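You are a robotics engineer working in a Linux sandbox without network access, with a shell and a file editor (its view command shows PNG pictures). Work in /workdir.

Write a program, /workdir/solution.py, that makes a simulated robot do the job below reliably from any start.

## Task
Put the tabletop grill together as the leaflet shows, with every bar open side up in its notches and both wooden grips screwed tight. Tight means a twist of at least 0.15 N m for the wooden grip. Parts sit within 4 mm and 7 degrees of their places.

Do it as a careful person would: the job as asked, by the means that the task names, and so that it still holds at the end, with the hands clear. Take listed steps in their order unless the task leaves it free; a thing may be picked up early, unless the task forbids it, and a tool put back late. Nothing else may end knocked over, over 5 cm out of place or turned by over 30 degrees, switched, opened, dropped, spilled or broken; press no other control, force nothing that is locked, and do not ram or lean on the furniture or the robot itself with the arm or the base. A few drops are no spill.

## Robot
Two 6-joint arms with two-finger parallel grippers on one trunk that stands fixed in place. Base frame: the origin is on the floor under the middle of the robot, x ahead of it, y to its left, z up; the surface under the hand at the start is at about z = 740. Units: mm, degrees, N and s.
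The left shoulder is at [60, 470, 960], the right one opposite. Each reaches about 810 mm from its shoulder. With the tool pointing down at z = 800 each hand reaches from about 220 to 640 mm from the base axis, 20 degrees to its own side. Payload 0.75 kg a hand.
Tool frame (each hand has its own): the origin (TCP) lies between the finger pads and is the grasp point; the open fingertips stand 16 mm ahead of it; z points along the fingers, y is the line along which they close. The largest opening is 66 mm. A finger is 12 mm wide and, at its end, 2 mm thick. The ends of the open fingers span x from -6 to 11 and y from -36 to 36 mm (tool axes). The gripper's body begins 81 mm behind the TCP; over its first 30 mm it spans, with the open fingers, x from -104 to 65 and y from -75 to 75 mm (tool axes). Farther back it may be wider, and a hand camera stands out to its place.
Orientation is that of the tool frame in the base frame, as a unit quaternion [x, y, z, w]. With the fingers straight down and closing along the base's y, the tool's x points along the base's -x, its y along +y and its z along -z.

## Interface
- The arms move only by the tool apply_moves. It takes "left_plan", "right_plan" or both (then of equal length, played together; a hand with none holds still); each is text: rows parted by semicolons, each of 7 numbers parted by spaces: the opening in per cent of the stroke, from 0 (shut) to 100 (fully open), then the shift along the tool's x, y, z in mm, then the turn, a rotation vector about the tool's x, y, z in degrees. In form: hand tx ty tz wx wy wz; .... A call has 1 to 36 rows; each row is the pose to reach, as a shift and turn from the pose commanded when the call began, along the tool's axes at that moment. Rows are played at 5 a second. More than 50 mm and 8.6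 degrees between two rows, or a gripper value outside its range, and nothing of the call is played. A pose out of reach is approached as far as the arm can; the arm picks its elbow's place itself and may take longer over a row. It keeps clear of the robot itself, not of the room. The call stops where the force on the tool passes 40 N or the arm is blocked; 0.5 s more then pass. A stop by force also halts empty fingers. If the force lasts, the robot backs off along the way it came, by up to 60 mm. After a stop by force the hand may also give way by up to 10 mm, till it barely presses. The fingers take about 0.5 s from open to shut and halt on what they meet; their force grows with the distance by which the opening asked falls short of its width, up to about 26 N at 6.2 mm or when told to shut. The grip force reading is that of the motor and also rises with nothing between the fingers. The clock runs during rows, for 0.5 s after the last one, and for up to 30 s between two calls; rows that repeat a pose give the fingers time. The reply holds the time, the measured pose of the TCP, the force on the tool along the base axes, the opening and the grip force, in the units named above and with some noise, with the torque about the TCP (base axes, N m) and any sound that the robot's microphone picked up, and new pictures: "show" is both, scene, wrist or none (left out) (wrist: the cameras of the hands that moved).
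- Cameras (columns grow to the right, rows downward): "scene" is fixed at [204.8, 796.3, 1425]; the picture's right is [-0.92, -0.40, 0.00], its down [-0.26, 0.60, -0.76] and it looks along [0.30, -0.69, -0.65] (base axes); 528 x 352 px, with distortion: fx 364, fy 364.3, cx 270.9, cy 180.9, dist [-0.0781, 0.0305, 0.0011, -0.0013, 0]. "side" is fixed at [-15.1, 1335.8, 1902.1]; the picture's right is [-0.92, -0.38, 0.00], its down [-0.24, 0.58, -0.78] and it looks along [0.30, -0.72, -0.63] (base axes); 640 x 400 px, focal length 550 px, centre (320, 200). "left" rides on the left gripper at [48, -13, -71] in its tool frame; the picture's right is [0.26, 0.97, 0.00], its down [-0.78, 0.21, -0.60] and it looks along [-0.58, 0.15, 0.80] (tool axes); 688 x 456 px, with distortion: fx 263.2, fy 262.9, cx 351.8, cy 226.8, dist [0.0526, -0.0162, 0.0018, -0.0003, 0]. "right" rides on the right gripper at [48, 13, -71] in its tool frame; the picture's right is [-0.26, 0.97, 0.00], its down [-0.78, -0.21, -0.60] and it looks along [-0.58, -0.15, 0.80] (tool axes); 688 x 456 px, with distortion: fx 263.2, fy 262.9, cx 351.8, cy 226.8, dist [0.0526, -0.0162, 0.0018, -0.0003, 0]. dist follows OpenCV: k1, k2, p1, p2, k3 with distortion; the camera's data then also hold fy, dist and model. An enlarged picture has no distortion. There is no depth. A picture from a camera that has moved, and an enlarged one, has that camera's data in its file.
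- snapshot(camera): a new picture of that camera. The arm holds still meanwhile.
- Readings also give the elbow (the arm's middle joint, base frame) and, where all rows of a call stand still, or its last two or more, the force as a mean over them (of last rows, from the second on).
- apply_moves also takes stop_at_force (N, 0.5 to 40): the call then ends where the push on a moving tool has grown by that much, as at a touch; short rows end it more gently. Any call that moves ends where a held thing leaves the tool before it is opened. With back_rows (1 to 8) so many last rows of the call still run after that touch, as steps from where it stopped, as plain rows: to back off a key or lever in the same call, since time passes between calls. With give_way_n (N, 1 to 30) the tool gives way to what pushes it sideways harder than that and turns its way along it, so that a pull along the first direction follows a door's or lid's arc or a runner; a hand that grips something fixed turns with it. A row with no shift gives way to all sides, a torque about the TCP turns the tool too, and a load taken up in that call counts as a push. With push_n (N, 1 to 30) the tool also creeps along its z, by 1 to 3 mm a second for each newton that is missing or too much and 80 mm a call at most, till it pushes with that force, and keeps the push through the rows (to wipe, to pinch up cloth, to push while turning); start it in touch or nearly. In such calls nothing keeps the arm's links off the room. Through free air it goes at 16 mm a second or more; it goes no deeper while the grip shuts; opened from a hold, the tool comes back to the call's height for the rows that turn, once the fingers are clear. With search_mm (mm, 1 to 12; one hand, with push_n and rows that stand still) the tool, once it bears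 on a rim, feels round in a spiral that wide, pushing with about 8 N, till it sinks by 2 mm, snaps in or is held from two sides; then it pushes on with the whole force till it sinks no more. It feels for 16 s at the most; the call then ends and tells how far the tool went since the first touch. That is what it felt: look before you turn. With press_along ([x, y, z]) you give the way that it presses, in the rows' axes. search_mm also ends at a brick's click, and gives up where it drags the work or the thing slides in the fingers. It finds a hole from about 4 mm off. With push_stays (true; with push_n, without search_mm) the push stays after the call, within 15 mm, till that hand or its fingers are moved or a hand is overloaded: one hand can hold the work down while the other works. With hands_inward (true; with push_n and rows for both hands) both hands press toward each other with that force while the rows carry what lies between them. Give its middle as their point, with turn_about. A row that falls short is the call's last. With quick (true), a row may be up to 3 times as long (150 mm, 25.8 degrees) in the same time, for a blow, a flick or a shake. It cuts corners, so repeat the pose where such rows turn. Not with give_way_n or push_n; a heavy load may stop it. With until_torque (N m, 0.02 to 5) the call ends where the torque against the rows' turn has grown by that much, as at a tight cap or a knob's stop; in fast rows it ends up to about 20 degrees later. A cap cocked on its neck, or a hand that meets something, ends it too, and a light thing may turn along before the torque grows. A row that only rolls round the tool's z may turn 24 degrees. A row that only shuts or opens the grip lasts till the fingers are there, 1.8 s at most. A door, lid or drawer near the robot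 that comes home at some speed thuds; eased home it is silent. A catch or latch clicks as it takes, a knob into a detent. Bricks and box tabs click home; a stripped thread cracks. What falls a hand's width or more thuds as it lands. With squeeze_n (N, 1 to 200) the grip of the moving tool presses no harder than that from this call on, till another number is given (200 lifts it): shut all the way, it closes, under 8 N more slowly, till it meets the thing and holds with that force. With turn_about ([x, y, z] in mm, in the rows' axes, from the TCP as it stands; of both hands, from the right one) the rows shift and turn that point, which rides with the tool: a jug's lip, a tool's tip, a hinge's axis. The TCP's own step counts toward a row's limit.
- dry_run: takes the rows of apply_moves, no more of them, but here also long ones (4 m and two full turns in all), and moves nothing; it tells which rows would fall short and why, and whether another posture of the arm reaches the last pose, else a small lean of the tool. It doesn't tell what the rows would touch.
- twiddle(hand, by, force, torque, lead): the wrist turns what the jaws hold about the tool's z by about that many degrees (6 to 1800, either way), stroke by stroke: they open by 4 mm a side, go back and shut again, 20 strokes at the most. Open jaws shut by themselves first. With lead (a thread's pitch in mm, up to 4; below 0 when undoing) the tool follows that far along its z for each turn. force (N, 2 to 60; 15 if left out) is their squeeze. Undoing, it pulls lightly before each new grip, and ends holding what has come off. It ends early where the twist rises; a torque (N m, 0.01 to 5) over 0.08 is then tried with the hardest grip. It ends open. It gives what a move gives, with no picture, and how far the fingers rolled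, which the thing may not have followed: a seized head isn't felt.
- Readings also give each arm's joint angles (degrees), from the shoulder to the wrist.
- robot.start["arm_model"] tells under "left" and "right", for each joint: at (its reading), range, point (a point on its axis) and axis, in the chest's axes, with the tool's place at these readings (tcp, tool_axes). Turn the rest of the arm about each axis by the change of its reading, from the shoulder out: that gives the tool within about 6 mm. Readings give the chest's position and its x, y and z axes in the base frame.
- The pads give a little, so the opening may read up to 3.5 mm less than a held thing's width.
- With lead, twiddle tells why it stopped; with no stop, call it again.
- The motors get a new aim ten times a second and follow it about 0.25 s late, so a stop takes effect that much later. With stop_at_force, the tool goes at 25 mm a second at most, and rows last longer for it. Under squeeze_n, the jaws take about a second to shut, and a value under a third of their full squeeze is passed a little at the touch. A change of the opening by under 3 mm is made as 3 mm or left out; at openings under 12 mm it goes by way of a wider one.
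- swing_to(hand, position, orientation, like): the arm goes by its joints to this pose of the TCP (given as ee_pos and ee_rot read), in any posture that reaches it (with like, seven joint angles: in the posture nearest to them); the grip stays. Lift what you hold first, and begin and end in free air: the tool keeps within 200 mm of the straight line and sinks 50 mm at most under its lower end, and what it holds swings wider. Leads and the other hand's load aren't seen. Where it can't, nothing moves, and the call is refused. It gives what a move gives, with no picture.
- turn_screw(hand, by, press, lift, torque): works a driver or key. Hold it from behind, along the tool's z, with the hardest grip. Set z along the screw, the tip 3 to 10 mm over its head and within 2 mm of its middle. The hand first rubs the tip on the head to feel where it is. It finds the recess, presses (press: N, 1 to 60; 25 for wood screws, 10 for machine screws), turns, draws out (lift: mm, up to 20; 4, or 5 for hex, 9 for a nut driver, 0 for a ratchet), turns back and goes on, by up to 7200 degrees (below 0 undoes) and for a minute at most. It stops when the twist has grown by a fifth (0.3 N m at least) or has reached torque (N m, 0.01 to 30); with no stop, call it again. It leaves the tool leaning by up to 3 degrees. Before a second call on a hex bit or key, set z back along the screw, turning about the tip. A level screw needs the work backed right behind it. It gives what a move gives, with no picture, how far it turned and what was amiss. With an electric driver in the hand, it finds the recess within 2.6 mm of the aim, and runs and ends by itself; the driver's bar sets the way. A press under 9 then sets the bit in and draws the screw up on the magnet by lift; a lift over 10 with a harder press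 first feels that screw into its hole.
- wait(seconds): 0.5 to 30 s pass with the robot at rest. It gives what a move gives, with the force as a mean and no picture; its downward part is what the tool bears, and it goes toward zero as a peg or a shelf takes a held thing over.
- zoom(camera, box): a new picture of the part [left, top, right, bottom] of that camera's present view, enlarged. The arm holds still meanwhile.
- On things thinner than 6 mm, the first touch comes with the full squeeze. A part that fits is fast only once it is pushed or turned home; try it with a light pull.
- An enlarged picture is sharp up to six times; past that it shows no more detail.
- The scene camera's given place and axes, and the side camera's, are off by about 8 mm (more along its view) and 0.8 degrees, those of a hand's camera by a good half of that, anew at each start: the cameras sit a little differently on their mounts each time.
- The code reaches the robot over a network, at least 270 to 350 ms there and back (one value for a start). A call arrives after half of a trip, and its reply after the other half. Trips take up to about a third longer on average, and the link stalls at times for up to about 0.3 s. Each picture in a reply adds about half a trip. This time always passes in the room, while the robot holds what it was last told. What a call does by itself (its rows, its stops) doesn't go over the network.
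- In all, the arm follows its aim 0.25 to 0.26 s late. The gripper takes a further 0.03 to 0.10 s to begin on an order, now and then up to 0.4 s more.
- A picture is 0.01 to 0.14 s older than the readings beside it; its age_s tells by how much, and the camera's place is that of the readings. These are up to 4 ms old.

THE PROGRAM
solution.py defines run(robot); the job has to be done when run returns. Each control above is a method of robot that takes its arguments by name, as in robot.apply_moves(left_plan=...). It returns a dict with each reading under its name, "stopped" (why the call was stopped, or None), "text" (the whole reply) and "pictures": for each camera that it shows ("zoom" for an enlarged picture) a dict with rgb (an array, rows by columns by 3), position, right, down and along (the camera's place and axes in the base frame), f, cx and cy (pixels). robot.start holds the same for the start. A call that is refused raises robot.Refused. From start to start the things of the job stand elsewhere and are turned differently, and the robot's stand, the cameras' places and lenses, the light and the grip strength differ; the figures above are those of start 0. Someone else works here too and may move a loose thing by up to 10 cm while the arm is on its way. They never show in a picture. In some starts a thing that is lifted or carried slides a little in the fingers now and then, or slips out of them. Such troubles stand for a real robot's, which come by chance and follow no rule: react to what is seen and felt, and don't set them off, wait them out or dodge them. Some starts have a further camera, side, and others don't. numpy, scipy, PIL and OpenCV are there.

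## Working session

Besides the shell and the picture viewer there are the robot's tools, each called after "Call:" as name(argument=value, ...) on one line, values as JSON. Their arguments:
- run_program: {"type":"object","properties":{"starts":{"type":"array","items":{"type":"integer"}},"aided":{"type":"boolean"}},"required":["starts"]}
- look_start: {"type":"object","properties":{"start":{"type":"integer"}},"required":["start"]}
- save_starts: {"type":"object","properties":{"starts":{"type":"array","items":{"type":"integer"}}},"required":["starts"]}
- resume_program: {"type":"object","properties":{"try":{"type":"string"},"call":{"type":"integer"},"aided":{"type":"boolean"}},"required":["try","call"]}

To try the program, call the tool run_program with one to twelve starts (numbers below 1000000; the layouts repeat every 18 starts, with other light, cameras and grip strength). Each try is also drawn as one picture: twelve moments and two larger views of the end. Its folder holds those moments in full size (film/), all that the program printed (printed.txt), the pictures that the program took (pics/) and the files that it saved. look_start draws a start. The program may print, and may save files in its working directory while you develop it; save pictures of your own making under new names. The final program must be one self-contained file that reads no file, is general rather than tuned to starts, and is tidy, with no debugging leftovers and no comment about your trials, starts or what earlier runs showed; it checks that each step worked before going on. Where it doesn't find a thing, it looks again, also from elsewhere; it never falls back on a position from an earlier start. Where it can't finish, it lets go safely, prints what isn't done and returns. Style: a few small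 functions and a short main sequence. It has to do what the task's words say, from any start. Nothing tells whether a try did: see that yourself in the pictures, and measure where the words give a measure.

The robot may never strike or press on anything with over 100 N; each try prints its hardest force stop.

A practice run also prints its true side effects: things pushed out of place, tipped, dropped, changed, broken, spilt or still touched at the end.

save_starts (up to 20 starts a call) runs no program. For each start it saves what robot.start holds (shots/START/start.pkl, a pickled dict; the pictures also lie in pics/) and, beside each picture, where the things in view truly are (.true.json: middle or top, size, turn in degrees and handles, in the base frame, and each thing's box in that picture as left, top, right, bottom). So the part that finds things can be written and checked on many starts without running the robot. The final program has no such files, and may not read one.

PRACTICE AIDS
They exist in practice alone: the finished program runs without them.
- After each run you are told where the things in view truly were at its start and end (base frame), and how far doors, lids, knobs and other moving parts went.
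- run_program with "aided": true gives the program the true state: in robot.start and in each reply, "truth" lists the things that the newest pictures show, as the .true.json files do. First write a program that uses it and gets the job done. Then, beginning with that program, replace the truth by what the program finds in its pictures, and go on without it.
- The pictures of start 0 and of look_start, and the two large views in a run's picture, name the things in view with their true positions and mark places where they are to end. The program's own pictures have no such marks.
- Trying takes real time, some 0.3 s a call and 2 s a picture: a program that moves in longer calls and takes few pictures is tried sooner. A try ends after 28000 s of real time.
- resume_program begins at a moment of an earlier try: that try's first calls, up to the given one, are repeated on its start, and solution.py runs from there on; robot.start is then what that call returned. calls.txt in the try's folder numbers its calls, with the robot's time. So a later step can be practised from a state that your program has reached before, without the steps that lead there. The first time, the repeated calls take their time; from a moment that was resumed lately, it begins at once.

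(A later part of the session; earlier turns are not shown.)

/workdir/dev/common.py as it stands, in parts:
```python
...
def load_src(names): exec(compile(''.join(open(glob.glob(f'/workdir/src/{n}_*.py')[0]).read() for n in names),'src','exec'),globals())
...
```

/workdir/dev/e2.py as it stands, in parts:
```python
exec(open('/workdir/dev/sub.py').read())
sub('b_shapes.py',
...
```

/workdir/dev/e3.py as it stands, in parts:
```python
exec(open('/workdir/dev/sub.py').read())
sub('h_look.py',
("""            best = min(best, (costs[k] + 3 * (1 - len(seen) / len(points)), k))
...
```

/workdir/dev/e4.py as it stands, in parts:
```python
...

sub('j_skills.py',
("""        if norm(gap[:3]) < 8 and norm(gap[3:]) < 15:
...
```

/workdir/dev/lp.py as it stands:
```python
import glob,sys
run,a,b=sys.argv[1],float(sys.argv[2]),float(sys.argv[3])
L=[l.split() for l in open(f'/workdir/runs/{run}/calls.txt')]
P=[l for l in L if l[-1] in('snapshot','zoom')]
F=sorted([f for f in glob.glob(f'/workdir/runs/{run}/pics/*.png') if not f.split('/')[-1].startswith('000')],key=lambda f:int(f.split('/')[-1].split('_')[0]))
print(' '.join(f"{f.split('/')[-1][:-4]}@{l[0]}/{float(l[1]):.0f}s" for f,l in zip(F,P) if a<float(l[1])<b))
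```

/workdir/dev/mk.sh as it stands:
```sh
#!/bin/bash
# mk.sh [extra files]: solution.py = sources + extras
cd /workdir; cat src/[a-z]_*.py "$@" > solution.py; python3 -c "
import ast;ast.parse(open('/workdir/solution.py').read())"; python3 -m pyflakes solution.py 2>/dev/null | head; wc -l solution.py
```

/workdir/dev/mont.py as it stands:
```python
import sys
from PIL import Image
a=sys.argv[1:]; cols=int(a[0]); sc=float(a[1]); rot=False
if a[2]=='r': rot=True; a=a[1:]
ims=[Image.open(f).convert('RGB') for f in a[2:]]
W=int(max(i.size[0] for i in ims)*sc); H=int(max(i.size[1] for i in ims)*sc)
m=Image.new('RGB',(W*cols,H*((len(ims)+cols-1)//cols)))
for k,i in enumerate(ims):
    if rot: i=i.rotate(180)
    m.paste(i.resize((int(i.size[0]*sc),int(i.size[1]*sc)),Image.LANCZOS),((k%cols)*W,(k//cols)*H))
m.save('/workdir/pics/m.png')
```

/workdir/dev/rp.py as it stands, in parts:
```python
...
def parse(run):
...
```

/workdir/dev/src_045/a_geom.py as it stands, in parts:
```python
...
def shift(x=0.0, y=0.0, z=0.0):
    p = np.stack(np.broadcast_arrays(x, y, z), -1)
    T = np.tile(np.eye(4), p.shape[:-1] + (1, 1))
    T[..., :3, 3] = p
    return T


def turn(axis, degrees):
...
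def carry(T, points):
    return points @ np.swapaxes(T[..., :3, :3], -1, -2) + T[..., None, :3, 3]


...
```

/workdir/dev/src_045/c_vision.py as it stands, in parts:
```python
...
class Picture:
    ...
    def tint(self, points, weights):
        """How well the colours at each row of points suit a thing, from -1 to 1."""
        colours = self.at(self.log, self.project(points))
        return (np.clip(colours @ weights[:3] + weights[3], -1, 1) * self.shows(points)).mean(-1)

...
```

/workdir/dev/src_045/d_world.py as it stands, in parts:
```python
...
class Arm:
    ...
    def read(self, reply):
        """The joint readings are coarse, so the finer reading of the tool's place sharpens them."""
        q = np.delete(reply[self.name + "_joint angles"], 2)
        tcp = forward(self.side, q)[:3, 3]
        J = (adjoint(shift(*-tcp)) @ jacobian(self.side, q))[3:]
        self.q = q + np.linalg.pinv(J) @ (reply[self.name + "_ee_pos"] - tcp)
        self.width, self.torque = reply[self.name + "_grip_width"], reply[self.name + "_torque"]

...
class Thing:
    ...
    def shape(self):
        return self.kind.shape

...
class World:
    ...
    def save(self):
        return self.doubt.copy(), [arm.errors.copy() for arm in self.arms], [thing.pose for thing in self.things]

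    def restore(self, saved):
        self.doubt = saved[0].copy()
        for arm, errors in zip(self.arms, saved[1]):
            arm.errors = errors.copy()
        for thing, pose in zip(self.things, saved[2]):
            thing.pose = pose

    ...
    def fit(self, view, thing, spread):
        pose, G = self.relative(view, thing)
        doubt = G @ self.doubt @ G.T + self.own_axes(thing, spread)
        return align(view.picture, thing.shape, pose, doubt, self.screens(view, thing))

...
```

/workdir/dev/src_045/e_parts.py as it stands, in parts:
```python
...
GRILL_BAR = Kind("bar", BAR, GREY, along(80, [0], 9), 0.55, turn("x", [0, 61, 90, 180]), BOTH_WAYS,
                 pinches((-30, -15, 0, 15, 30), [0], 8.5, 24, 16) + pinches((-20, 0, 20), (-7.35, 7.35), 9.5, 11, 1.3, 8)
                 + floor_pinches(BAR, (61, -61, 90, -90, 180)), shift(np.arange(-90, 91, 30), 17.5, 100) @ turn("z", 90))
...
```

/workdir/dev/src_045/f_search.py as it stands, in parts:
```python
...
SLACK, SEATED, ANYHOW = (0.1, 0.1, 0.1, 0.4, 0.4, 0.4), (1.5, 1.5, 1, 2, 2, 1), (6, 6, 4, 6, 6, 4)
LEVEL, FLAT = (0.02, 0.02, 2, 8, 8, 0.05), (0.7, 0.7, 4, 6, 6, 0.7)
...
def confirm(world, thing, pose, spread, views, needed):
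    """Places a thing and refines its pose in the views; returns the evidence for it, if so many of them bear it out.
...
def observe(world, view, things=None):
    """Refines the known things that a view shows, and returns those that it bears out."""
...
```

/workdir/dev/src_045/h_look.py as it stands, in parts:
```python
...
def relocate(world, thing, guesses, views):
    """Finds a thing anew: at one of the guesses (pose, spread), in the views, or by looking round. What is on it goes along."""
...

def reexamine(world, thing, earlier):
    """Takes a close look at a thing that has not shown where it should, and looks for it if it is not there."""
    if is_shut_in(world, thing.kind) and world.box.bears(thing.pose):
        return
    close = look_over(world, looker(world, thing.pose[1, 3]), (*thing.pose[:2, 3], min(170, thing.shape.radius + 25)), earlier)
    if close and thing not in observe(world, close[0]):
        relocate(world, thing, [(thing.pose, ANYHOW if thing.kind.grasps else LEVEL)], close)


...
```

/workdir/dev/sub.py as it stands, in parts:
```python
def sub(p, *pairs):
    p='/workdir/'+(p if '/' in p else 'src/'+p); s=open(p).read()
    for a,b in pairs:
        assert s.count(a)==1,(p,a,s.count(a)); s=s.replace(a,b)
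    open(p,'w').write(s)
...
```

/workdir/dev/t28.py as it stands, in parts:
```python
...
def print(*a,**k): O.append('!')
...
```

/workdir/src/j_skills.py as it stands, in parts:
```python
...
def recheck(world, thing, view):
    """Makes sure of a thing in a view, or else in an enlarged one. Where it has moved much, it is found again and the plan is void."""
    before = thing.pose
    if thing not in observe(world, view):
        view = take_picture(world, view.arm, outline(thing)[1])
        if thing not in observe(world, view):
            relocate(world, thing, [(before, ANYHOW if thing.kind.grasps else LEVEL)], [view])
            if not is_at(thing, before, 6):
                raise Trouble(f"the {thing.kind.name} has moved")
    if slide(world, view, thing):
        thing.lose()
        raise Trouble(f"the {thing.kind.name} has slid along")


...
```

```bash
cd /workdir; grep -av "    move\|    nudge\|  roll \|  text" runs/045_start229/log.txt | awk '/pick bar14/{exit} {print}' | grep -a "bar14" | sed 's/\(see [0-9]* [a-z]* f[0-9]*\).*\(bar14[^ ]*\).*/\1 ... \2/' | cut -c1-150 | tail -32; cd runs/045_start229; python3 /workdir/dev/mont.py 3 0.75 v0630.jpg v0634.jpg v0636.jpg v0648.jpg v0651.jpg v0681.jpg v0684.jpg v0690.jpg v0698.jpg
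```

```text
[  94   325]   see 92 right f275 ... bar14!:234/0.45/0.4
[ 111   378]   see 111 right f275 ... bar14!:96/0.48/0.2
[ 127   400]   see 125 right f275 ... bar14!:248/0.49/0.5
[ 191   518]   see 189 right f275 ... bar14!:248/0.46/0.5
[ 197   529] REEXAMINE bar14 3 c=[340.7 359.  762.3] yaw=7.0 tilt=0.7
[ 200   535]   see 200 left f542 ... bar14!:401/0.49/0.3
[ 200   535]   hunt bar14 1 c=[342.6 346.1 760.1] yaw=8.1 tilt=6.8
[ 200   535] relocated bar14 c=[342.6 346.1 760.1] yaw=8.1 tilt=6.8
[ 334   773]   see 334 right f275 ... bar14!:49/0.53/3.8
[ 357   805]   see 355 right f275 ... bar14:339/0.86/5.5
[ 365   826] route bar14 24.8 left [  0.   8.   0.   0.   7. -10.] relay [420.  25. 840.] 1.0
[ 369   844]   see 369 left f275 ... bar14!:127/0.54/0.7
[ 381   866]   see 381 right f498 ... bar14:100/0.91/0.1
[ 396   886]   see 396 right f527 ... bar14:249/0.86/0.2
[ 396   886] route bar14 27.5 left [ 0. -0.  0. 20.  7. -9.] relay [420.  25. 840.] 1.0
[ 430   953] route bar14 27.8 left [  0.   8.   0.   0.   7. -10.] relay [420.  25. 840.] 1.0
[ 433   971]   see 433 left f275 ... bar14:196/0.64/0.2
[ 450  1005]   see 450 right f791 ... bar14:193/0.68/0.4
[ 467  1026] route bar14 32.7 left [  0.  -0.   0.   0.  -7. -10.] relay [420.  25. 840.] 1.0
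[ 472  1050]   see 472 right f275 ... bar14:236/0.69/0.7
[ 500  1096] route bar14 27.8 left [  0.  24.   0.   0.   7. -11.] relay [421.  -5. 840.] 1.0
[ 503  1111]   see 503 left f275 ... bar14:253/0.70/0.2
[ 530  1157] route bar14 29.1 left [  0.  -8.   0.   0.   7. -10.] relay [420.  25. 840.] 1.0
[ 565  1221] route bar14 27.4 left [  0. -16.   0.   0.   7. -11.] relay [421.  -5. 840.] 1.0
[ 568  1235]   see 568 left f275 ... bar14:232/0.80/0.6
[ 583  1269]   see 583 right f395 ... bar14:89/0.69/0.0
[ 599  1289]   see 599 right f395 ... bar14:189/0.75/0.3
[ 599  1289] route bar14 16.5 left [  0. -24.   0.  20.   7. -11.] goal
[ 603  1306]   see 603 left f275 ... bar14!:202/0.49/0.5
[ 616  1332]   see 616 right f382 ... bar14:143/0.88/0.1
[ 630  1350]   see 630 right f382 ... bar14:242/0.74/0.1
[ 630  1350] route bar14 13.6 left [  0. -16.   0.   0.   7. -11.] goal
```

View /workdir/pics/m.png

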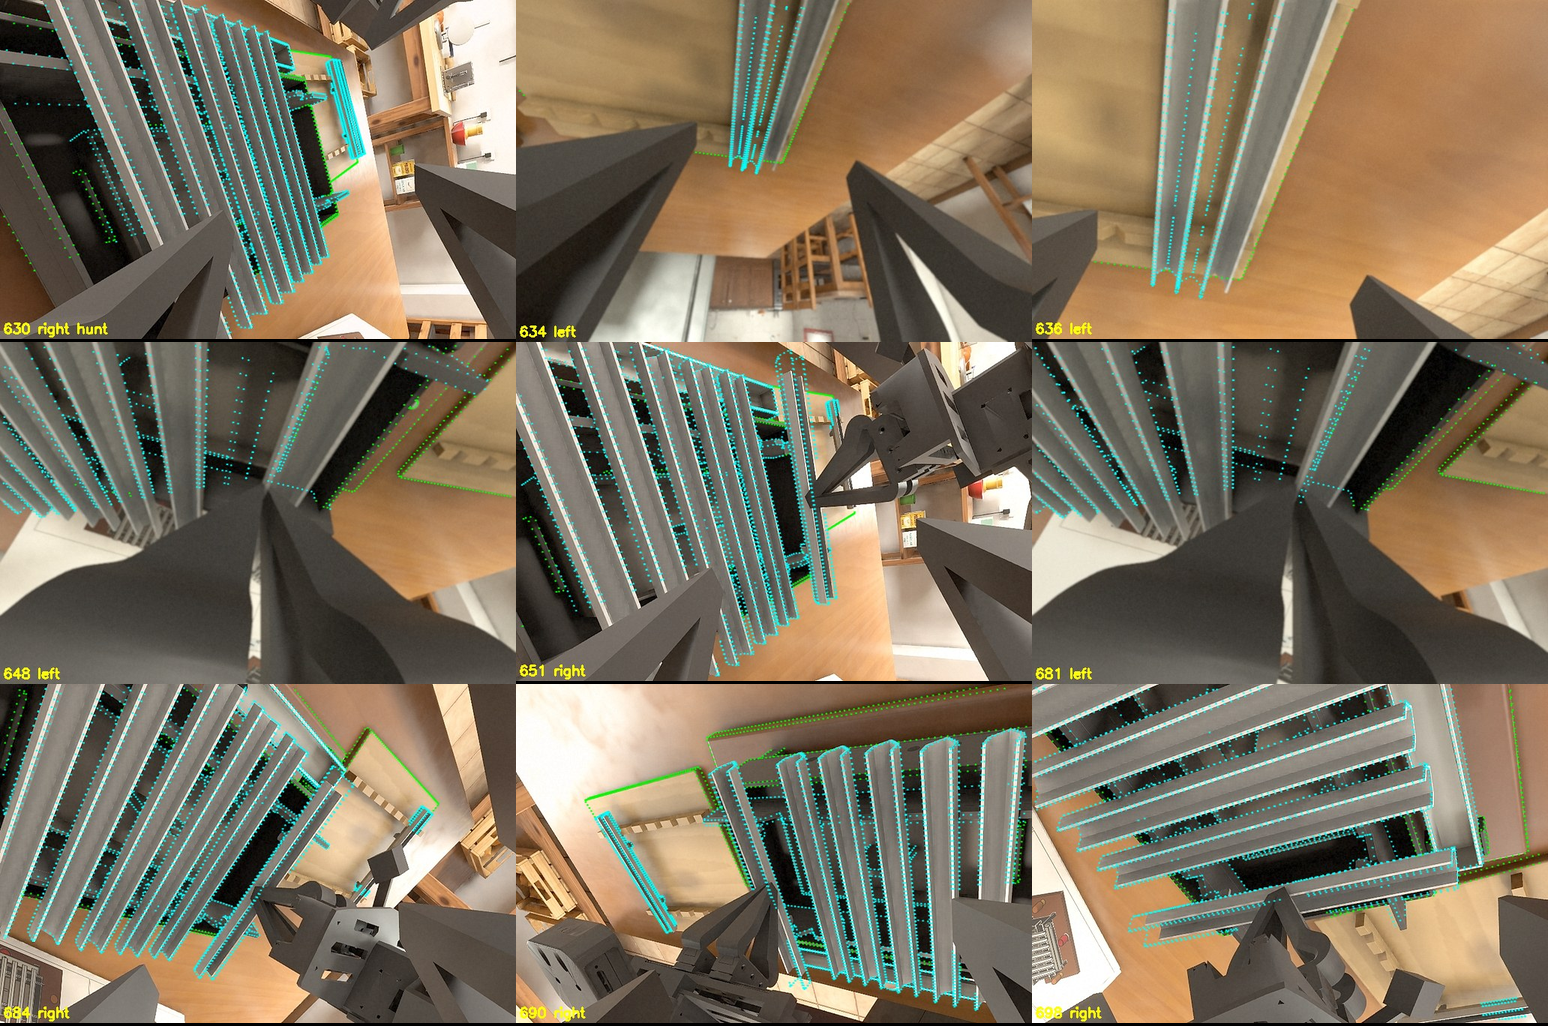

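```bash
cd /workdir; grep -a "see 200 \|see 189 \|see 125 \|see 92 \|FOUND bar\|FOUND rack" runs/045_start229/log.txt | cut -c1-330; python3 dev/lp.py 045_start229 505 540; grep -ac REEXAMINE runs/0{33,35,36,37,41,45}_*/log.txt | grep -v ":0" | tr '\n' ' '; echo; for f in runs/0{35,36,37,41,45}_*/log.txt; do grep -a -A12 "REEXAMINE" $f | grep -a "REEXAMINE\|relocated" | sed "s|^|${f:5:12} |" | cut -c1-120; done
```

```text
[  38   123] FOUND rack2 c=[354.9 268.3 751. ] yaw=7.7 tilt=0.0
[  38   123] FOUND bar8 c=[362.1 208.4 762.6] yaw=7.7 tilt=0.6
[  38   123] FOUND bar9 c=[366.4 179.1 761.2] yaw=7.8 tilt=2.2
[  38   123] FOUND bar10 c=[350.4 298.7 762.2] yaw=7.8 tilt=0.5
[  38   123] FOUND bar11 c=[346.4 328.1 762.5] yaw=7.4 tilt=0.9
[  38   123] FOUND bar12 c=[354.2 268.4 762.2] yaw=7.5 tilt=1.0
[  38   123] FOUND bar13 c=[358.3 238.3 762.3] yaw=7.7 tilt=1.0
[  38   123] FOUND bar14 c=[342.4 358.3 762.4] yaw=7.5 tilt=0.9
[  94   325]   see 92 right f275 firebox0:555/0.80/0.6 rack2:124/0.76/2.9 bar8:315/0.91/1.2 bar9:509/0.80/0.3 bar10:276/0.91/0.2 bar11:246/0.93/0.2 bar12:277/0.94/0.1 bar13:277/0.92/0.5 bar14!:234/0.45/0.4
[ 127   400]   see 125 right f275 firebox0:295/0.82/0.3 rack2:120/0.72/0.6 bar8:252/0.99/0.1 bar9:389/0.81/0.3 bar10:232/0.98/0.4 bar11:243/0.97/0.3 bar12:266/0.98/0.2 bar13:214/0.99/0.3 bar14!:248/0.49/0.5 grip15:54/0.85/0.0
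[ 191   518]   see 189 right f275 firebox0:365/0.79/0.2 rack2:97/0.75/0.3 bar8:266/0.99/0.1 bar9:437/0.85/0.3 bar10:248/0.97/0.3 bar11:248/0.96/0.2 bar12:266/0.97/0.1 bar13:246/0.99/0.3 bar14!:248/0.46/0.5 grip15:97/0.87/0.1
[ 200   535]   see 200 left f542 rack2:93/0.72/1.4 bar10:394/0.64/0.3 bar11:393/0.65/0.5 bar12:371/0.82/0.0 bar13:185/0.79/0.1 bar14!:401/0.49/0.3
[ 200   535]   see 200 left f542 rack2:138/0.63/0.5 bar10:394/0.65/0.2 bar11:393/0.65/0.3 bar12:371/0.80/0.1 bar13:185/0.79/0.1
218_right@189/517s 220_zoom@191/518s 224_zoom@194/525s 227_zoom@197/530s 230_zoom@200/535s
runs/033_start126/log.txt:1 runs/033_start129/log.txt:1 runs/033_start133/log.txt:3 runs/033_start140/log.txt:1 runs/033_start141/log.txt:1 runs/035_start145/log.txt:1 runs/035_start147/log.txt:1 runs/035_start154/log.txt:1 runs/035_start161/log.txt:1 runs/036_start169/log.txt:1 runs/037_start170/log.txt:1 runs/037_start183/log.txt:4 runs/037_start187/log.txt:1 runs/037_start194/log.txt:3 runs/041_start203/log.txt:1 runs/045_start228/log.txt:1 runs/045_start229/log.txt:2 runs/045_start231/log.txt:1 runs/045_start239/log.txt:1 
035_start145 [ 293   624] REEXAMINE bar14 3 c=[384.  364.8 763.1] yaw=170.8 tilt=0.6
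035_start147 [ 505  1012] REEXAMINE bar13 3 c=[524.  487.1 763.2] yaw=174.1 tilt=0.1
035_start154 [ 592  1126] REEXAMINE grip15 3 c=[454.  297.9 765.3] yaw=-15.3 tilt=0.4
035_start161 [ 202   492] REEXAMINE bearer6 4 c=[ 453.8 -100.4  767.4] yaw=-3.2 tilt=0.9
036_start169 [1241  2955] REEXAMINE grip15 3 c=[250.3 -66.1 766.4] yaw=57.0 tilt=0.3
037_start170 [ 423   880] REEXAMINE bar14 3 c=[435.6 518.3 759.8] yaw=172.6 tilt=1.3
037_start183 [ 201   502] REEXAMINE bearer7 4 c=[ 545.4 -150.7  766.4] yaw=-1.8 tilt=0.3
037_start183 [ 204   509] REEXAMINE grip16 4 c=[ 730.6 -272.9  754.2] yaw=91.2 tilt=90.0
037_start183 [ 678  1371] REEXAMINE grip15 3 c=[382.8 394.3 765.6] yaw=-9.6 tilt=0.3
037_start183 [1032  2109] REEXAMINE grip16 0 c=[442.9 244.5 784.7] yaw=-91.9 tilt=0.4 seat0 [-0.32 -0.3  -0.02 -0.37 -2.
037_start187 [ 941  1861] REEXAMINE bearer7 2 c=[380.  110.6 830.8] yaw=41.4 tilt=0.1 seat1 [ 0.01  0.07 -0.09  0.58 -0.
037_start194 [ 541  1112] REEXAMINE bar11 3 c=[402.5 271.3 757.5] yaw=157.7 tilt=0.3
037_start194 [ 614  1244] REEXAMINE bar11 3 c=[402.2 271.  757.8] yaw=157.7 tilt=0.3
037_start194 [ 617  1253] relocated bar11 c=[400.3 270.  759.4] yaw=156.6 tilt=6.3
037_start194 [ 940  1908] REEXAMINE grip16 2 c=[ 541.4 -165.4  785. ] yaw=-35.1 tilt=0.1 seat0 [-0.09 -0.04  0.   -0.42 
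037_start194 [ 943  1915] relocated grip16 c=[ 543.6 -165.   786.7] yaw=-34.9 tilt=3.2 seat0 [ 0.46  3.11  0.18 -0.24 -0
041_start203 [ 341   759] REEXAMINE bar9 3 c=[461.2 535.8 762.6] yaw=173.6 tilt=1.1
045_start228 [ 412   916] REEXAMINE board1 3 c=[ 402.5 -243.6  749.7] yaw=1.0 tilt=0.0
045_start228 [ 415   920] relocated board1 c=[ 406.5 -232.2  749.7] yaw=0.0 tilt=0.0
045_start229 [ 197   529] REEXAMINE bar14 3 c=[340.7 359.  762.3] yaw=7.0 tilt=0.7
045_start229 [ 200   535] relocated bar14 c=[342.6 346.1 760.1] yaw=8.1 tilt=6.8
045_start229 [ 828  1695] REEXAMINE grip16 3 c=[ 286.8 -244.3  765.4] yaw=-65.0 tilt=0.8
045_start229 [ 831  1701] relocated grip16 c=[ 286.1 -246.8  765.8] yaw=-64.9 tilt=0.4
045_start231 [ 361   863] REEXAMINE bar13 3 c=[460.  398.  762.6] yaw=171.2 tilt=0.2
045_start239 [ 467   969] REEXAMINE grip16 3 c=[466.5  73.9 766.3] yaw=-100.8 tilt=0.7
```

View /workdir/runs/045_start229/v0200.jpg

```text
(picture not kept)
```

```bash
cd /workdir; wc -l solution.py; grep -c "development hooks" solution.py; ls shots | tr '\n' ' ' | tail -c 80
```

```text
2195 solution.py
0
 43 44 46 49 5 50 51 53 54 57 6 60 63 64 68 69 7 71 72 73 75 77 8 81 82 85 87 9 
```

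Call:
save_starts(starts=[228,229,233])

```text
shots/228: start.pkl, pics/000_scene.true.json, pics/000_right.true.json, pics/000_left.true.json, pics/000_side.true.json
shots/229: start.pkl, pics/000_scene.true.json, pics/000_right.true.json, pics/000_left.true.json, pics/000_side.true.json
shots/233: start.pkl, pics/000_scene.true.json, pics/000_right.true.json, pics/000_left.true.json, pics/000_side.true.json
```

```bash
cd /workdir; cat > dev/t83.py <<'EOF'
exec(open('/workdir/dev/common.py').read()); load_src('abcdefghij'); exec(open('/workdir/dev/rp.py').read())
calls,view,state=parse('045_start229')
true=lambda t: shift(340.7,359,762.3)@turn('z',7)@shift(*-t.shape.middle)
alias=lambda t: shift(342.6,346.1,760.1)@turn('z',8.1)@turn('x',6.8)@shift(*-t.shape.middle)
for n in (189,200,355,369,381,433,472,503,603,634,636):
    w=state(198 if n<300 else 199); t=w.things[14]; v=view(n); t.pose=None
    if n>400:
        for k in (8,9,10,12,13)[:(n-370)//35+1]: pass
    observe(w,v,[w.rack,w.things[11]]); observe(w,v,[w.rack,w.things[11]]); s=w.save(); o=[]
    for name,p,sp in (('true/S',true(t),SEATED),('true/A',true(t),ANYHOW),('true/A',true(t),ANYHOW),('alias/S',alias(t),SEATED)):
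        w.restore(s); e=confirm(w,t,p,sp,[v],1); f=w.fit(v,t,SLACK)
        if f: o.append(f"{name} e{e:.0f} q{f.quality:.2f} y{carry(t.pose,t.shape.middle[None])[0,1]:.1f} tint{v.picture.tint(carry(f.pose,t.kind.core)[None],t.kind.tint)[0]:.2f}")
    print(n,' | '.join(o))
EOF
python3 dev/t83.py
```

```text
189 true/S e133 q0.99 y358.3 tint1.00 | true/A e181 q0.99 y359.9 tint1.00 | true/A e88 q0.72 y360.0 tint1.00 | alias/S e0 q0.83 y346.1 tint1.00
200 true/S e52 q0.58 y357.8 tint1.00 | true/A e68 q0.88 y344.8 tint0.42 | true/A e48 q0.84 y345.2 tint0.44 | alias/S e69 q0.68 y345.1 tint0.48
355 true/S e170 q0.98 y358.3 tint1.00 | true/A e120 q0.88 y359.1 tint1.00 | true/A e122 q0.88 y359.1 tint1.00 | alias/S e0 q0.85 y346.1 tint1.00
369 true/S e0 q0.86 y356.9 tint0.88 | true/A e0 q0.87 y356.1 tint0.88 | true/A e0 q0.88 y356.1 tint0.88 | alias/S e0 q0.93 y346.1 tint0.88
381 true/S e0 q0.53 y359.0 tint1.00 | true/A e0 q0.53 y359.0 tint1.00 | true/A e0 q0.53 y359.0 tint1.00 | alias/S e0 q0.41 y346.1 tint1.00
433 true/S e0 q0.70 y356.4 tint0.75 | true/A e0 q0.70 y353.3 tint0.75 | true/A e0 q0.66 y353.1 tint0.75 | alias/S e0 q0.72 y346.1 tint0.88
472 true/S e0 q0.51 y359.0 tint1.00 | true/A e0 q0.99 y359.0 tint1.00 | true/A e0 q0.99 y359.0 tint1.00 | alias/S e0 q0.99 y346.1 tint1.00
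503 true/S e82 q0.79 y359.9 tint1.00 | true/A e64 q0.77 y358.8 tint1.00 | true/A e97 q0.80 y359.0 tint1.00 | alias/S e0 q0.58 y346.1 tint0.91
603 true/S e45 q0.62 y357.2 tint0.75 | true/A e57 q0.68 y361.5 tint0.75 | true/A e55 q0.68 y361.5 tint0.75 | alias/S e20 q0.91 y344.1 tint0.31
634 true/S e49 q0.62 y356.5 tint0.75 | true/A e65 q0.66 y356.4 tint0.75 | true/A e62 q0.67 y356.5 tint0.74 | alias/S e0 q0.55 y343.8 tint-0.09
636 true/S e134 q0.89 y355.8 tint0.75 | true/A e139 q0.94 y357.4 tint0.75 | true/A e127 q0.90 y355.3 tint0.75 | alias/S e0 q0.62 y341.9 tint-0.28
```

```bash
cd /workdir; F='    move\|    nudge\|  roll \|  hunt\|  text\|route\|    held'; echo 228; grep -av "$F" runs/045_start228/log.txt | grep -a -B12 -A22 "SLID" | sed 's/\(see [0-9]* [a-z]* f[0-9]*\).*\(board1[^ ]*\).*\(bearer6[^ ]*.*\)/\1 \2 \3/' | cut -c1-150; echo 233; grep -av '  roll \|  hunt\|  text\|route' runs/045_start233/log.txt | grep -a -B14 -A6 "STOPPED.*passed its limit" | cut -c1-170
```

```text
228
[ 388   863] PUT bearer6 c=[389.4 144.5 830.5] yaw=32.4 tilt=0.5 seat1 [ 0.46  0.08  0.09 -0.48  0.15 -0.05]
[ 388   863] pick bearer7 c=[ 401.8 -187.1  767.3] yaw=0.9 tilt=0.2
[ 391   870]   see 391 right f275 firebox0:52/0.96/0.7 board1:134/0.99/0.5 bearer7:190/0.83/0.3
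[ 396   878] picked w 3.6 [0.   0.11 0.   0.32 0.   0.27]
[ 396   878] lower bearer7
[ 397   881] STOPPED apply_moves stopped in row 8 (right hand): the held thing left the tool; the commanded pose is now the measured one
[ 397   881] TROUBLE stopped in row 8 (right hand): the held thing left the tool; the commanded pose is now the measured one
[ 403   895] FIND bearer7 (np.float64(433.19697697138554), np.float64(-133.75206830851832))
[ 406   901]   see 406 right f390 board1!:154/0.17/0.9 bearer6:49/0.94/0.2
[ 406   901] pick bearer7 c=[ 401.3 -181.2  766.5] yaw=-0.6 tilt=0.9
[ 409   908]   see 409 right f275 board1!:117/1.00/11.1 bearer7!:123/0.39/5.3
[ 411   910]   see 411 right f332 board1!:117/1.00/11.1 bearer7:134/0.44/5.3
[ 411   910] SLID bearer7 -60
[ 411   910] TROUBLE the bearer has slid along
[ 412   916] REEXAMINE board1 3 c=[ 402.5 -243.6  749.7] yaw=1.0 tilt=0.0
[ 415   920]   see 415 right f424 firebox0:36/0.78/2.9 board1!:212/0.32/2.3 grip15:49/0.67/0.8
[ 415   920]   see 415 right f424 firebox0:34/0.82/0.5 grip15:49/0.67/0.4
[ 415   920] relocated board1 c=[ 406.5 -232.2  749.7] yaw=0.0 tilt=0.0
[ 415   920] FIND bearer7 (np.float64(401.39174788316063), np.float64(-176.98021907524878))
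[ 418   925]   see 418 right f420 firebox0:194/0.81/1.9 board1:192/1.00/0.7 grip15:92/0.90/0.0 grip16:98/0.98/1.8
[ 418   925] pick bearer7 c=[ 408.  -179.8  766.4] yaw=-0.8 tilt=0.9
[ 421   932]   see 421 right f275 firebox0:58/0.90/0.1 board1:131/0.99/0.9 bearer7!:155/0.37/3.5 grip16:26/0.75/0.1
[ 423   934]   see 423 right f422 board1:113/0.99/0.2 bearer7!:146/0.40/4.0
[ 423   934]   see 423 right f422 board1:114/0.99/0.1
[ 423   934] relocated bearer7 c=[ 413.3 -178.7  772. ] yaw=-0.3 tilt=9.1
[ 423   934] TROUBLE the bearer has moved
[ 424   939] pick bearer7 c=[ 413.3 -178.7  772. ] yaw=-0.3 tilt=9.1
[ 427   944]   see 427 right f275 firebox0:51/0.98/0.6 board1:122/0.97/0.8 bearer7:168/0.78/2.5
[ 436   956] picked w 3.7 [ 0.    0.26  0.    0.39  0.   -1.41]
[ 436   956] lower bearer7
[ 440   969]   see 440 right f275 board1:34/1.00/0.2 bearer6:100/0.91/0.3 bearer7:63/0.89/0.2
[ 443   974]   see 443 left f497 firebox0:95/0.85/0.4 pan3:235/0.82/0.1 gutter5:27/1.00/0.0 bearer6:116/0.79/0.2 bearer7:191/0.87/0.7
[ 443   974] insert bearer7 c=[441.1  60.  855. ] yaw=-148.2 tilt=0.7 seat0 [-0.04 -0.69 -0.5   1.91 -0.99 24.4 ]
[ 456   991] inserted 0.4 bearer7 [-0.22  0.45  0.12 -1.34 -0.48  0.36]
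[ 456   991] let_go c=[443.9  61.1 830.9] yaw=-147.6 tilt=0.5 seat0 [-0.22  0.45  0.12 -1.34 -0.48  0.36]
233
[ 230   580]   see 228 right f275 firebox0:378/0.65/7.4 board1:37/0.61/0.0 pan3:173/0.75/0.1 gutter5:237/0.75/0.7 bearer6:128/0.83/0.2 bearer7:113/0.74/0.5
[ 230   580]   see 230 left f700 board1:83/0.99/0.3 pan3:348/0.81/0.3 gutter5:108/0.98/0.1
[ 230   580] relocated grip16 c=[ 342.2 -223.2  774. ] yaw=130.6 tilt=1.2
[ 230   580] PUT grip16 c=[ 342.2 -223.2  774. ] yaw=130.6 tilt=1.2
[ 230   580] pick cup4 c=[ 512.2 -287.7  765.8] yaw=-5.0 tilt=0.0
[ 231   593]     move left 18 err [ 0.21  0.04 -0.76] 0.20 dq [ 0.07  0.12  0.03 -0.12  0.01  0.1 ] F [8.2, -1.6, 4.3] w 66.0
[ 233   602]     move right 16 err [-0.73  0.2   0.56] 0.33 dq [ 0.04 -0.17  0.08  0.23 -0.02  0.12] F [1.5, 1.6, 4.6] w 66.0
[ 235   604]   see 235 right f275 board1:63/1.00/0.5 pan3:94/0.99/0.3 cup4:153/0.82/0.3 gutter5:50/0.80/0.2
[ 236   606]     move right 4 err [-0.91  0.5   0.18] 0.34 dq [ 0.04 -0.17  0.14  0.24 -0.17  0.08] F [-6.7, -5.7, 4.9] w 46.1
[ 237   608]     nudge right moved [ 9.15 -5.14 -9.42] err [0.39 0.88 0.42] max 1.0 elbow 102 F [-2.8, -2.4, 3.8]
[ 238   609]     nudge right moved [ 5.07 -7.04 -8.71] err [-1.44 -1.31  0.12] max 2.0 elbow 102 F [-7.2, -5.0, 5.0]
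[ 239   610]     nudge right moved [ 6.51 -2.33 -6.48] err [ 0.14 -0.2  -0.32] max 0.3 elbow 101 F [-8.0, -4.2, 5.1]
[ 240   611] picked w 33.1 [ 0.   -0.07  0.   -0.25  0.   -0.81]
[ 240   611] lower cup4
[ 243   624] STOPPED apply_moves stopped in row 4 (right hand): the force on the tool passed its limit at 40 N (the readings are from after the stop); the commanded pose 
[ 243   624] TROUBLE stopped in row 4 (right hand): the force on the tool passed its limit at 40 N (the readings are from after the stop); the commanded pose is now the m
[ 243   624] lower cup4
[ 245   634]     move right 4 err [-0.73 -1.34 -0.87] 0.33 dq [-0.05 -0.15  0.4   0.01  0.03 -0.42] F [-12.4, -11.7, 5.4] w 33.1
[ 247   636]   see 247 right f275 firebox0:37/0.77/0.3 cup4:132/0.81/2.0 grip15:32/0.75/0.5
[ 247   636]     held cup4 [-0.04  4.42  0.05 -0.57 -0.09  1.36] c=[493.9  44.2 762.5] yaw=86.0 tilt=4.7 sd [0.6  0.82 0.76 0.89 0.36 0.31]
[ 248   641]     move left 12 err [ 1.24 -0.18 -1.57] 0.18 dq [-0.01  0.41 -0.51 -0.14  0.11 -0.05] F [-12.0, 6.7, 1.4] w 66.0
```

```bash
cd /workdir; grep -av '  hunt\|  text\|route\|    move' runs/045_start229/log.txt | grep -a -B24 -A14 "slid off" | sed 's/\(see [0-9]* [a-z]* f[0-9]*\).*\(grip15.*\)/\1 \2/' | cut -c1-160
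```

```text
[ 913  1894]     nudge right moved [ 1.93  1.85 -2.59] err [2.24 2.11 1.91] max 3.1 elbow 101 F [-9.7, -7.4, -0.3]
[ 914  1895]     nudge right moved [ 0.43  0.47 -0.5 ] err [2.82 2.68 4.01] max 4.0 elbow 101 F [6.3, 5.0, 12.7]
[ 915  1896]     nudge right moved [-1.03 -1.25 -0.11] err [1.51 1.26 1.47] max 2.2 elbow 101 F [2.7, 3.1, 7.2]
[ 916  1897]     nudge right moved [-0.11 -0.19 -0.  ] err [ 0.6  -0.27 -0.  ] max 0.9 elbow 101 F [6.7, 3.2, 9.4]
[ 917  1898]     nudge right moved [-1.97 -1.43 -1.82] err [-0.36 -2.15 -1.82] max 2.3 elbow 101 F [5.3, 1.0, 3.6]
[ 918  1899]     nudge right moved [-0.17  0.29 -1.98] err [-0.56 -1.79 -0.05] max 1.9 elbow 101 F [4.3, -0.4, 4.4]
[ 919  1900]     nudge right moved [-0.03  0.84 -3.07] err [-0.42 -0.73 -1.09] max 0.9 elbow 101 F [3.7, -0.5, 4.2]
[ 920  1902]     nudge right moved [ 0.4  -0.52 -1.02] err [ 0.01 -1.33  2.06] max 1.4 elbow 101 F [3.6, -2.3, 10.0]
[ 920  1902] inserted 5.6 grip16 [ 0.09  0.06 -0.1  -0.    0.74  5.62]
[ 922  1912]   roll right -55->147 tcp [-1.01 -0.69 57.46] w 26.3 T 0.07 F [2.9, -2.5, 7.0]
[ 924  1914]     nudge right moved [ 2.47 -2.7  -1.19] err [ 0.43 -0.44  1.89] max 0.8 elbow 102 F [-2.8, -0.6, 2.3]
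[ 925  1918]   roll right 147->-159 tcp [ 1.57  1.36 54.81] w 34.4 T -0.02 F [-3.0, -1.8, 2.0]
[ 926  1919]     nudge right moved [-0.6   1.49 -0.2 ] err [0.91 0.   0.62] max 1.1 elbow 102 F [0.3, 0.0, 2.3]
[ 929  1933]   roll right -159->148 tcp [-1.46 -0.43 53.83] w 26.3 T -0.01 F [2.6, 2.7, 0.2]
[ 931  1938]   roll right 148->-159 tcp [-1.75 -0.51 53.84] w 34.4 T -0.06 F [3.2, 2.0, -0.5]
[ 932  1939]     nudge right moved [ 0.91 -1.4  -0.2 ] err [ 0.49  0.42 -0.36] max 1.1 elbow 102 F [1.5, 0.7, -1.8]
[ 935  1953]   roll right -160->148 tcp [-1.13 -0.37 53.07] w 26.3 T -0.01 F [-2.7, -0.5, -1.2]
[ 937  1958]   roll right 148->-159 tcp [-1.12 -0.19 53.35] w 34.4 T -0.06 F [2.1, 2.1, -1.9]
[ 940  1971]   roll right -159->148 tcp [-0.96 -0.91 53.15] w 26.3 T 0.04 F [1.9, 1.2, 0.2]
[ 942  1976]   roll right 148->-159 tcp [-1.6  -0.28 53.44] w 34.4 T 0.03 F [-0.2, -0.1, -2.1]
[ 945  1992]   roll right -159->147 tcp [-1.21 -0.61 53.43] w 26.3 T 0.2 F [1.6, -0.2, 0.6]
[ 947  1998]   roll right 148->-159 tcp [-1.13  0.37 53.99] w 34.4 T 0.03 F [3.3, 1.9, -0.9]
[ 949  2006] STOPPED apply_moves stopped in row 16 (right hand): the held thing left the tool; the commanded pose is now the measured one
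[ 949  2006]   roll right -159->-54 tcp [17.51  2.37 55.56] w 0.0 T 0.01 F [1.0, 0.7, 1.0]
[ 949  2006] TROUBLE the fingers have slid off the wooden grip
[ 958  2027]   see 958 right f275 firebox0:297/0.77/0.5 board1:98/1.00/0.5 rack2!:105/0.16/0.7 pan3:104/0.64/0.1 gutter5:90/0.80/0.2 bearer6:33/0.61/0.0 bearer7
[ 961  2032]   see 961 right f275 firebox0:310/0.78/0.6 board1:98/1.00/0.5 rack2!:38/0.10/0.1 pan3:111/0.58/0.1 bearer6:58/0.75/0.2 bearer7:42/0.80/0.1 bar8:381
[ 963  2036]     nudge right moved [-0.76 -0.82 -0.86] err [ 0.37  0.23 -0.72] max 0.6 elbow 102 F [2.4, 1.1, 2.8]
[ 964  2037]     nudge right moved [-0.21  0.38 -5.65] err [0.1  0.49 0.42] max 0.5 elbow 102 F [3.0, 2.2, 3.9]
[ 965  2038]     nudge right moved [ 0.17 -0.41 -5.21] err [ 0.37 -0.04  1.16] max 0.5 elbow 102 F [2.9, 1.1, 3.5]
[ 966  2039]     nudge right moved [-0.46 -0.45 -6.31] err [-0.11 -0.64 -0.9 ] max 0.7 elbow 103 F [-1.0, -1.0, 3.3]
[ 968  2042] STOPPED apply_moves stopped in row 3 (right hand): the torque grew by the amount asked; the commanded pose is now the measured one
[ 968  2042]   roll right -43->-34 tcp [ 2.28 -1.28 56.55] w 26.3 T -0.18 F [-0.1, 1.2, -0.4]
[ 969  2043]   roll right -34->-32 tcp [ 2.1  -1.29 56.44] w 26.3 T 0.29 F [2.2, 0.1, 2.3]
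[ 970  2044]   roll right -32->-27 tcp [ 2.59 -1.54 56.21] w 26.3 T 0.18 F [0.7, -1.4, 4.0]
[ 971  2045]   roll right -27->-24 tcp [ 2.95 -2.07 56.21] w 25.9 T 0.35 F [-0.9, -0.6, 6.3]
[ 972  2046]   roll right -24->-20 tcp [ 3.5  -2.59 56.12] w 25.9 T 0.43 F [-4.3, -3.2, 4.5]
[ 972  2046] SCREWED True
[ 980  2060]   see 977 right f275 firebox0:347/0.78/0.4 board1:120/1.00/0.5 pan3:78/0.56/0.1 bearer6:62/0.77/0.2 bar8:319/0.82/0.1 bar9:285/0.84/0.2 bar10:119/0
```

```bash
cd /workdir; python3 - <<'EOF'
exec(open('/workdir/dev/sub.py').read())
sub('h_look.py',
('''def reexamine(world, thing, earlier):''','''def refit(world, thing, views):
    """Finds a thing anew, first near where it was. A bar gets little leeway: the rims of two neighbours look like one too."""
    relocate(world, thing, [(thing.pose, SEATED if thing.kind is GRILL_BAR else ANYHOW if thing.kind.grasps else LEVEL)], views)


def reexamine(world, thing, earlier):'''),
('''        relocate(world, thing, [(thing.pose, ANYHOW if thing.kind.grasps else LEVEL)], close)
''','''        refit(world, thing, close)
'''))
sub('j_skills.py',
('''            relocate(world, thing, [(before, ANYHOW if thing.kind.grasps else LEVEL)], [view])
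''','''            refit(world, thing, [view])
'''))
EOF
grep -av '  roll \|  hunt\|  text' runs/045_start233/log.txt | grep -a -A22 "STOPPED.*passed its limit" | cut -c1-170 | tail -19;  grep -a "route cup4" runs/045_start233/log.txt | head -3; cd runs/045_start233; python3 /workdir/dev/mont.py 2 1 v0247.jpg v0250.jpg
```

```text
[ 245   634]     move right 4 err [-0.73 -1.34 -0.87] 0.33 dq [-0.05 -0.15  0.4   0.01  0.03 -0.42] F [-12.4, -11.7, 5.4] w 33.1
[ 247   636]   see 247 right f275 firebox0:37/0.77/0.3 cup4:132/0.81/2.0 grip15:32/0.75/0.5
[ 247   636]     held cup4 [-0.04  4.42  0.05 -0.57 -0.09  1.36] c=[493.9  44.2 762.5] yaw=86.0 tilt=4.7 sd [0.6  0.82 0.76 0.89 0.36 0.31]
[ 248   641]     move left 12 err [ 1.24 -0.18 -1.57] 0.18 dq [-0.01  0.41 -0.51 -0.14  0.11 -0.05] F [-12.0, 6.7, 1.4] w 66.0
[ 250   642]   see 250 left f703 firebox0:138/0.61/0.4 cup4:121/0.50/1.4
[ 250   642]     held cup4 [-0.1   4.26  0.11 -0.29 -0.08  0.86] c=[494.7  43.8 763.4] yaw=86.0 tilt=4.4 sd [0.54 0.72 0.76 0.7  0.32 0.29]
[ 250   642] insert cup4 c=[494.7  43.8 763.4] yaw=86.0 tilt=4.4
[ 251   644]     nudge right moved [-0.74 -2.09 -4.9 ] err [ 0.03 -2.59 -4.65] max 2.9 elbow 57 F [15.0, 12.0, -8.5]
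[ 252   645]     nudge right moved [0.02 1.49 3.86] err [ 0.03 -0.48 -0.66] max 0.6 elbow 58 F [9.4, 8.2, -7.5]
[ 253   646]     nudge right moved [ 0.81  1.3  -0.19] err [1.1  0.94 4.34] max 1.7 elbow 57 F [-13.5, -11.4, 4.8]
[ 254   648]     nudge right moved [-0.2  -0.22 -3.32] err [ 0.55  0.59 -0.2 ] max 1.0 elbow 57 F [-13.1, -10.1, 5.1]
[ 255   649]     nudge right moved [0.41 1.33 0.8 ] err [1.27 2.05 4.19] max 2.5 elbow 57 F [1.9, 1.0, 3.3]
[ 255   649] inserted 3.1 cup4 [-0.37 -0.44 -0.12  2.14 -1.11  3.11]
[ 255   649] let_go c=[495.1  46.5 760.1] yaw=85.5 tilt=0.6
[ 257   652]     move right 6 err [-0.14 -0.56 -3.12] 0.35 dq [ 0.03  0.25 -0.02 -0.23 -0.2  -0.08] F [12.2, 10.2, -6.7] w 46.1
[ 258   654]     move right 4 err [-0.81 -0.49 -2.88] 0.21 dq [ 0.    0.22  0.15  0.24 -0.05 -0.54] F [10.4, 7.7, -7.5] w 66.0
[ 262   658]   see 260 right f275 firebox0:303/0.78/1.1 rack2:50/0.52/0.1 bar8:64/0.62/0.1 bar9!:70/0.39/0.1 bar10:128/0.81/0.2 bar11!:73/0.21/0.1 bar12!:65/0.23/0.0 bar1
[ 262   658]   see 262 left f691 firebox0:139/0.68/0.2 board1:54/0.96/0.4 bearer7!:46/0.17/0.4
[ 262   658] relocated cup4 c=[494.9  49.5 756.6] yaw=85.7 tilt=0.5
[ 230   580] route cup4 16.8 right [  0. -45.   0.  -4.   0. -12.] relay [503.  42. 740.] 1.0
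[ 243   624] route cup4 16.3 right [  0. -45.   0.  -4.   0. -11.] relay [494.  45. 740.] 1.0
[ 262   658] route cup4 4.0 left [  0.  12.   0.   2.   0. -20.] goal
```

View /workdir/pics/m.png

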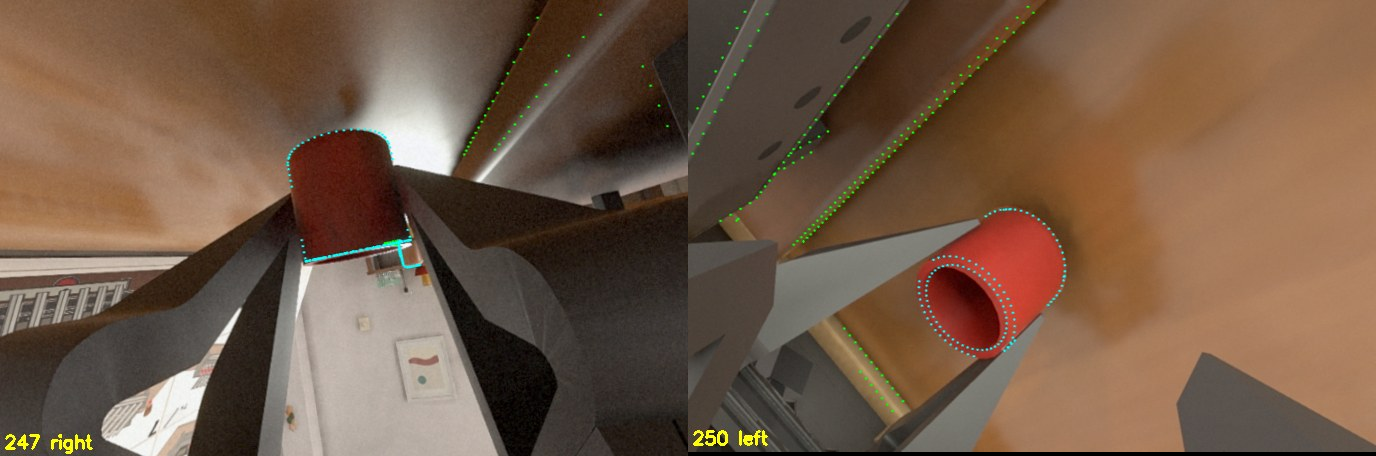

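```bash
cd /workdir; dev/mk.sh; rm -rf dev/src_046; cp -r src dev/src_046; cp solution.py dev/solution_046.py; python3 -c "import solution"; grep -n "open(\|pickle\|hooks\|truth\|imread\|imwrite" solution.py; grep -n "#" solution.py | grep -v "# -----"; diff dev/solution_042.py solution.py | grep -c '^[<>]'; head -24 solution.py
```

```text
2200 solution.py
55
"""Puts the tabletop grill together with two arms, guided by the hand cameras.

Every thing is a union of convex solids. Its edges are matched in the pictures, and one Kalman filter
keeps the places of the things together with the errors of the arms. Units: mm, degrees, N.
"""
import collections
import contextlib
import copy
import functools
import itertools

import cv2
import numpy as np
from numpy.linalg import inv, norm, solve
from scipy import ndimage
from scipy.spatial import ConvexHull
from scipy.spatial.transform import Rotation

TABLE = 740.0
DEG = np.pi / 180
RANDOM = np.random.default_rng(0)

Fit = collections.namedtuple("Fit", "pose quality count information pull")
```

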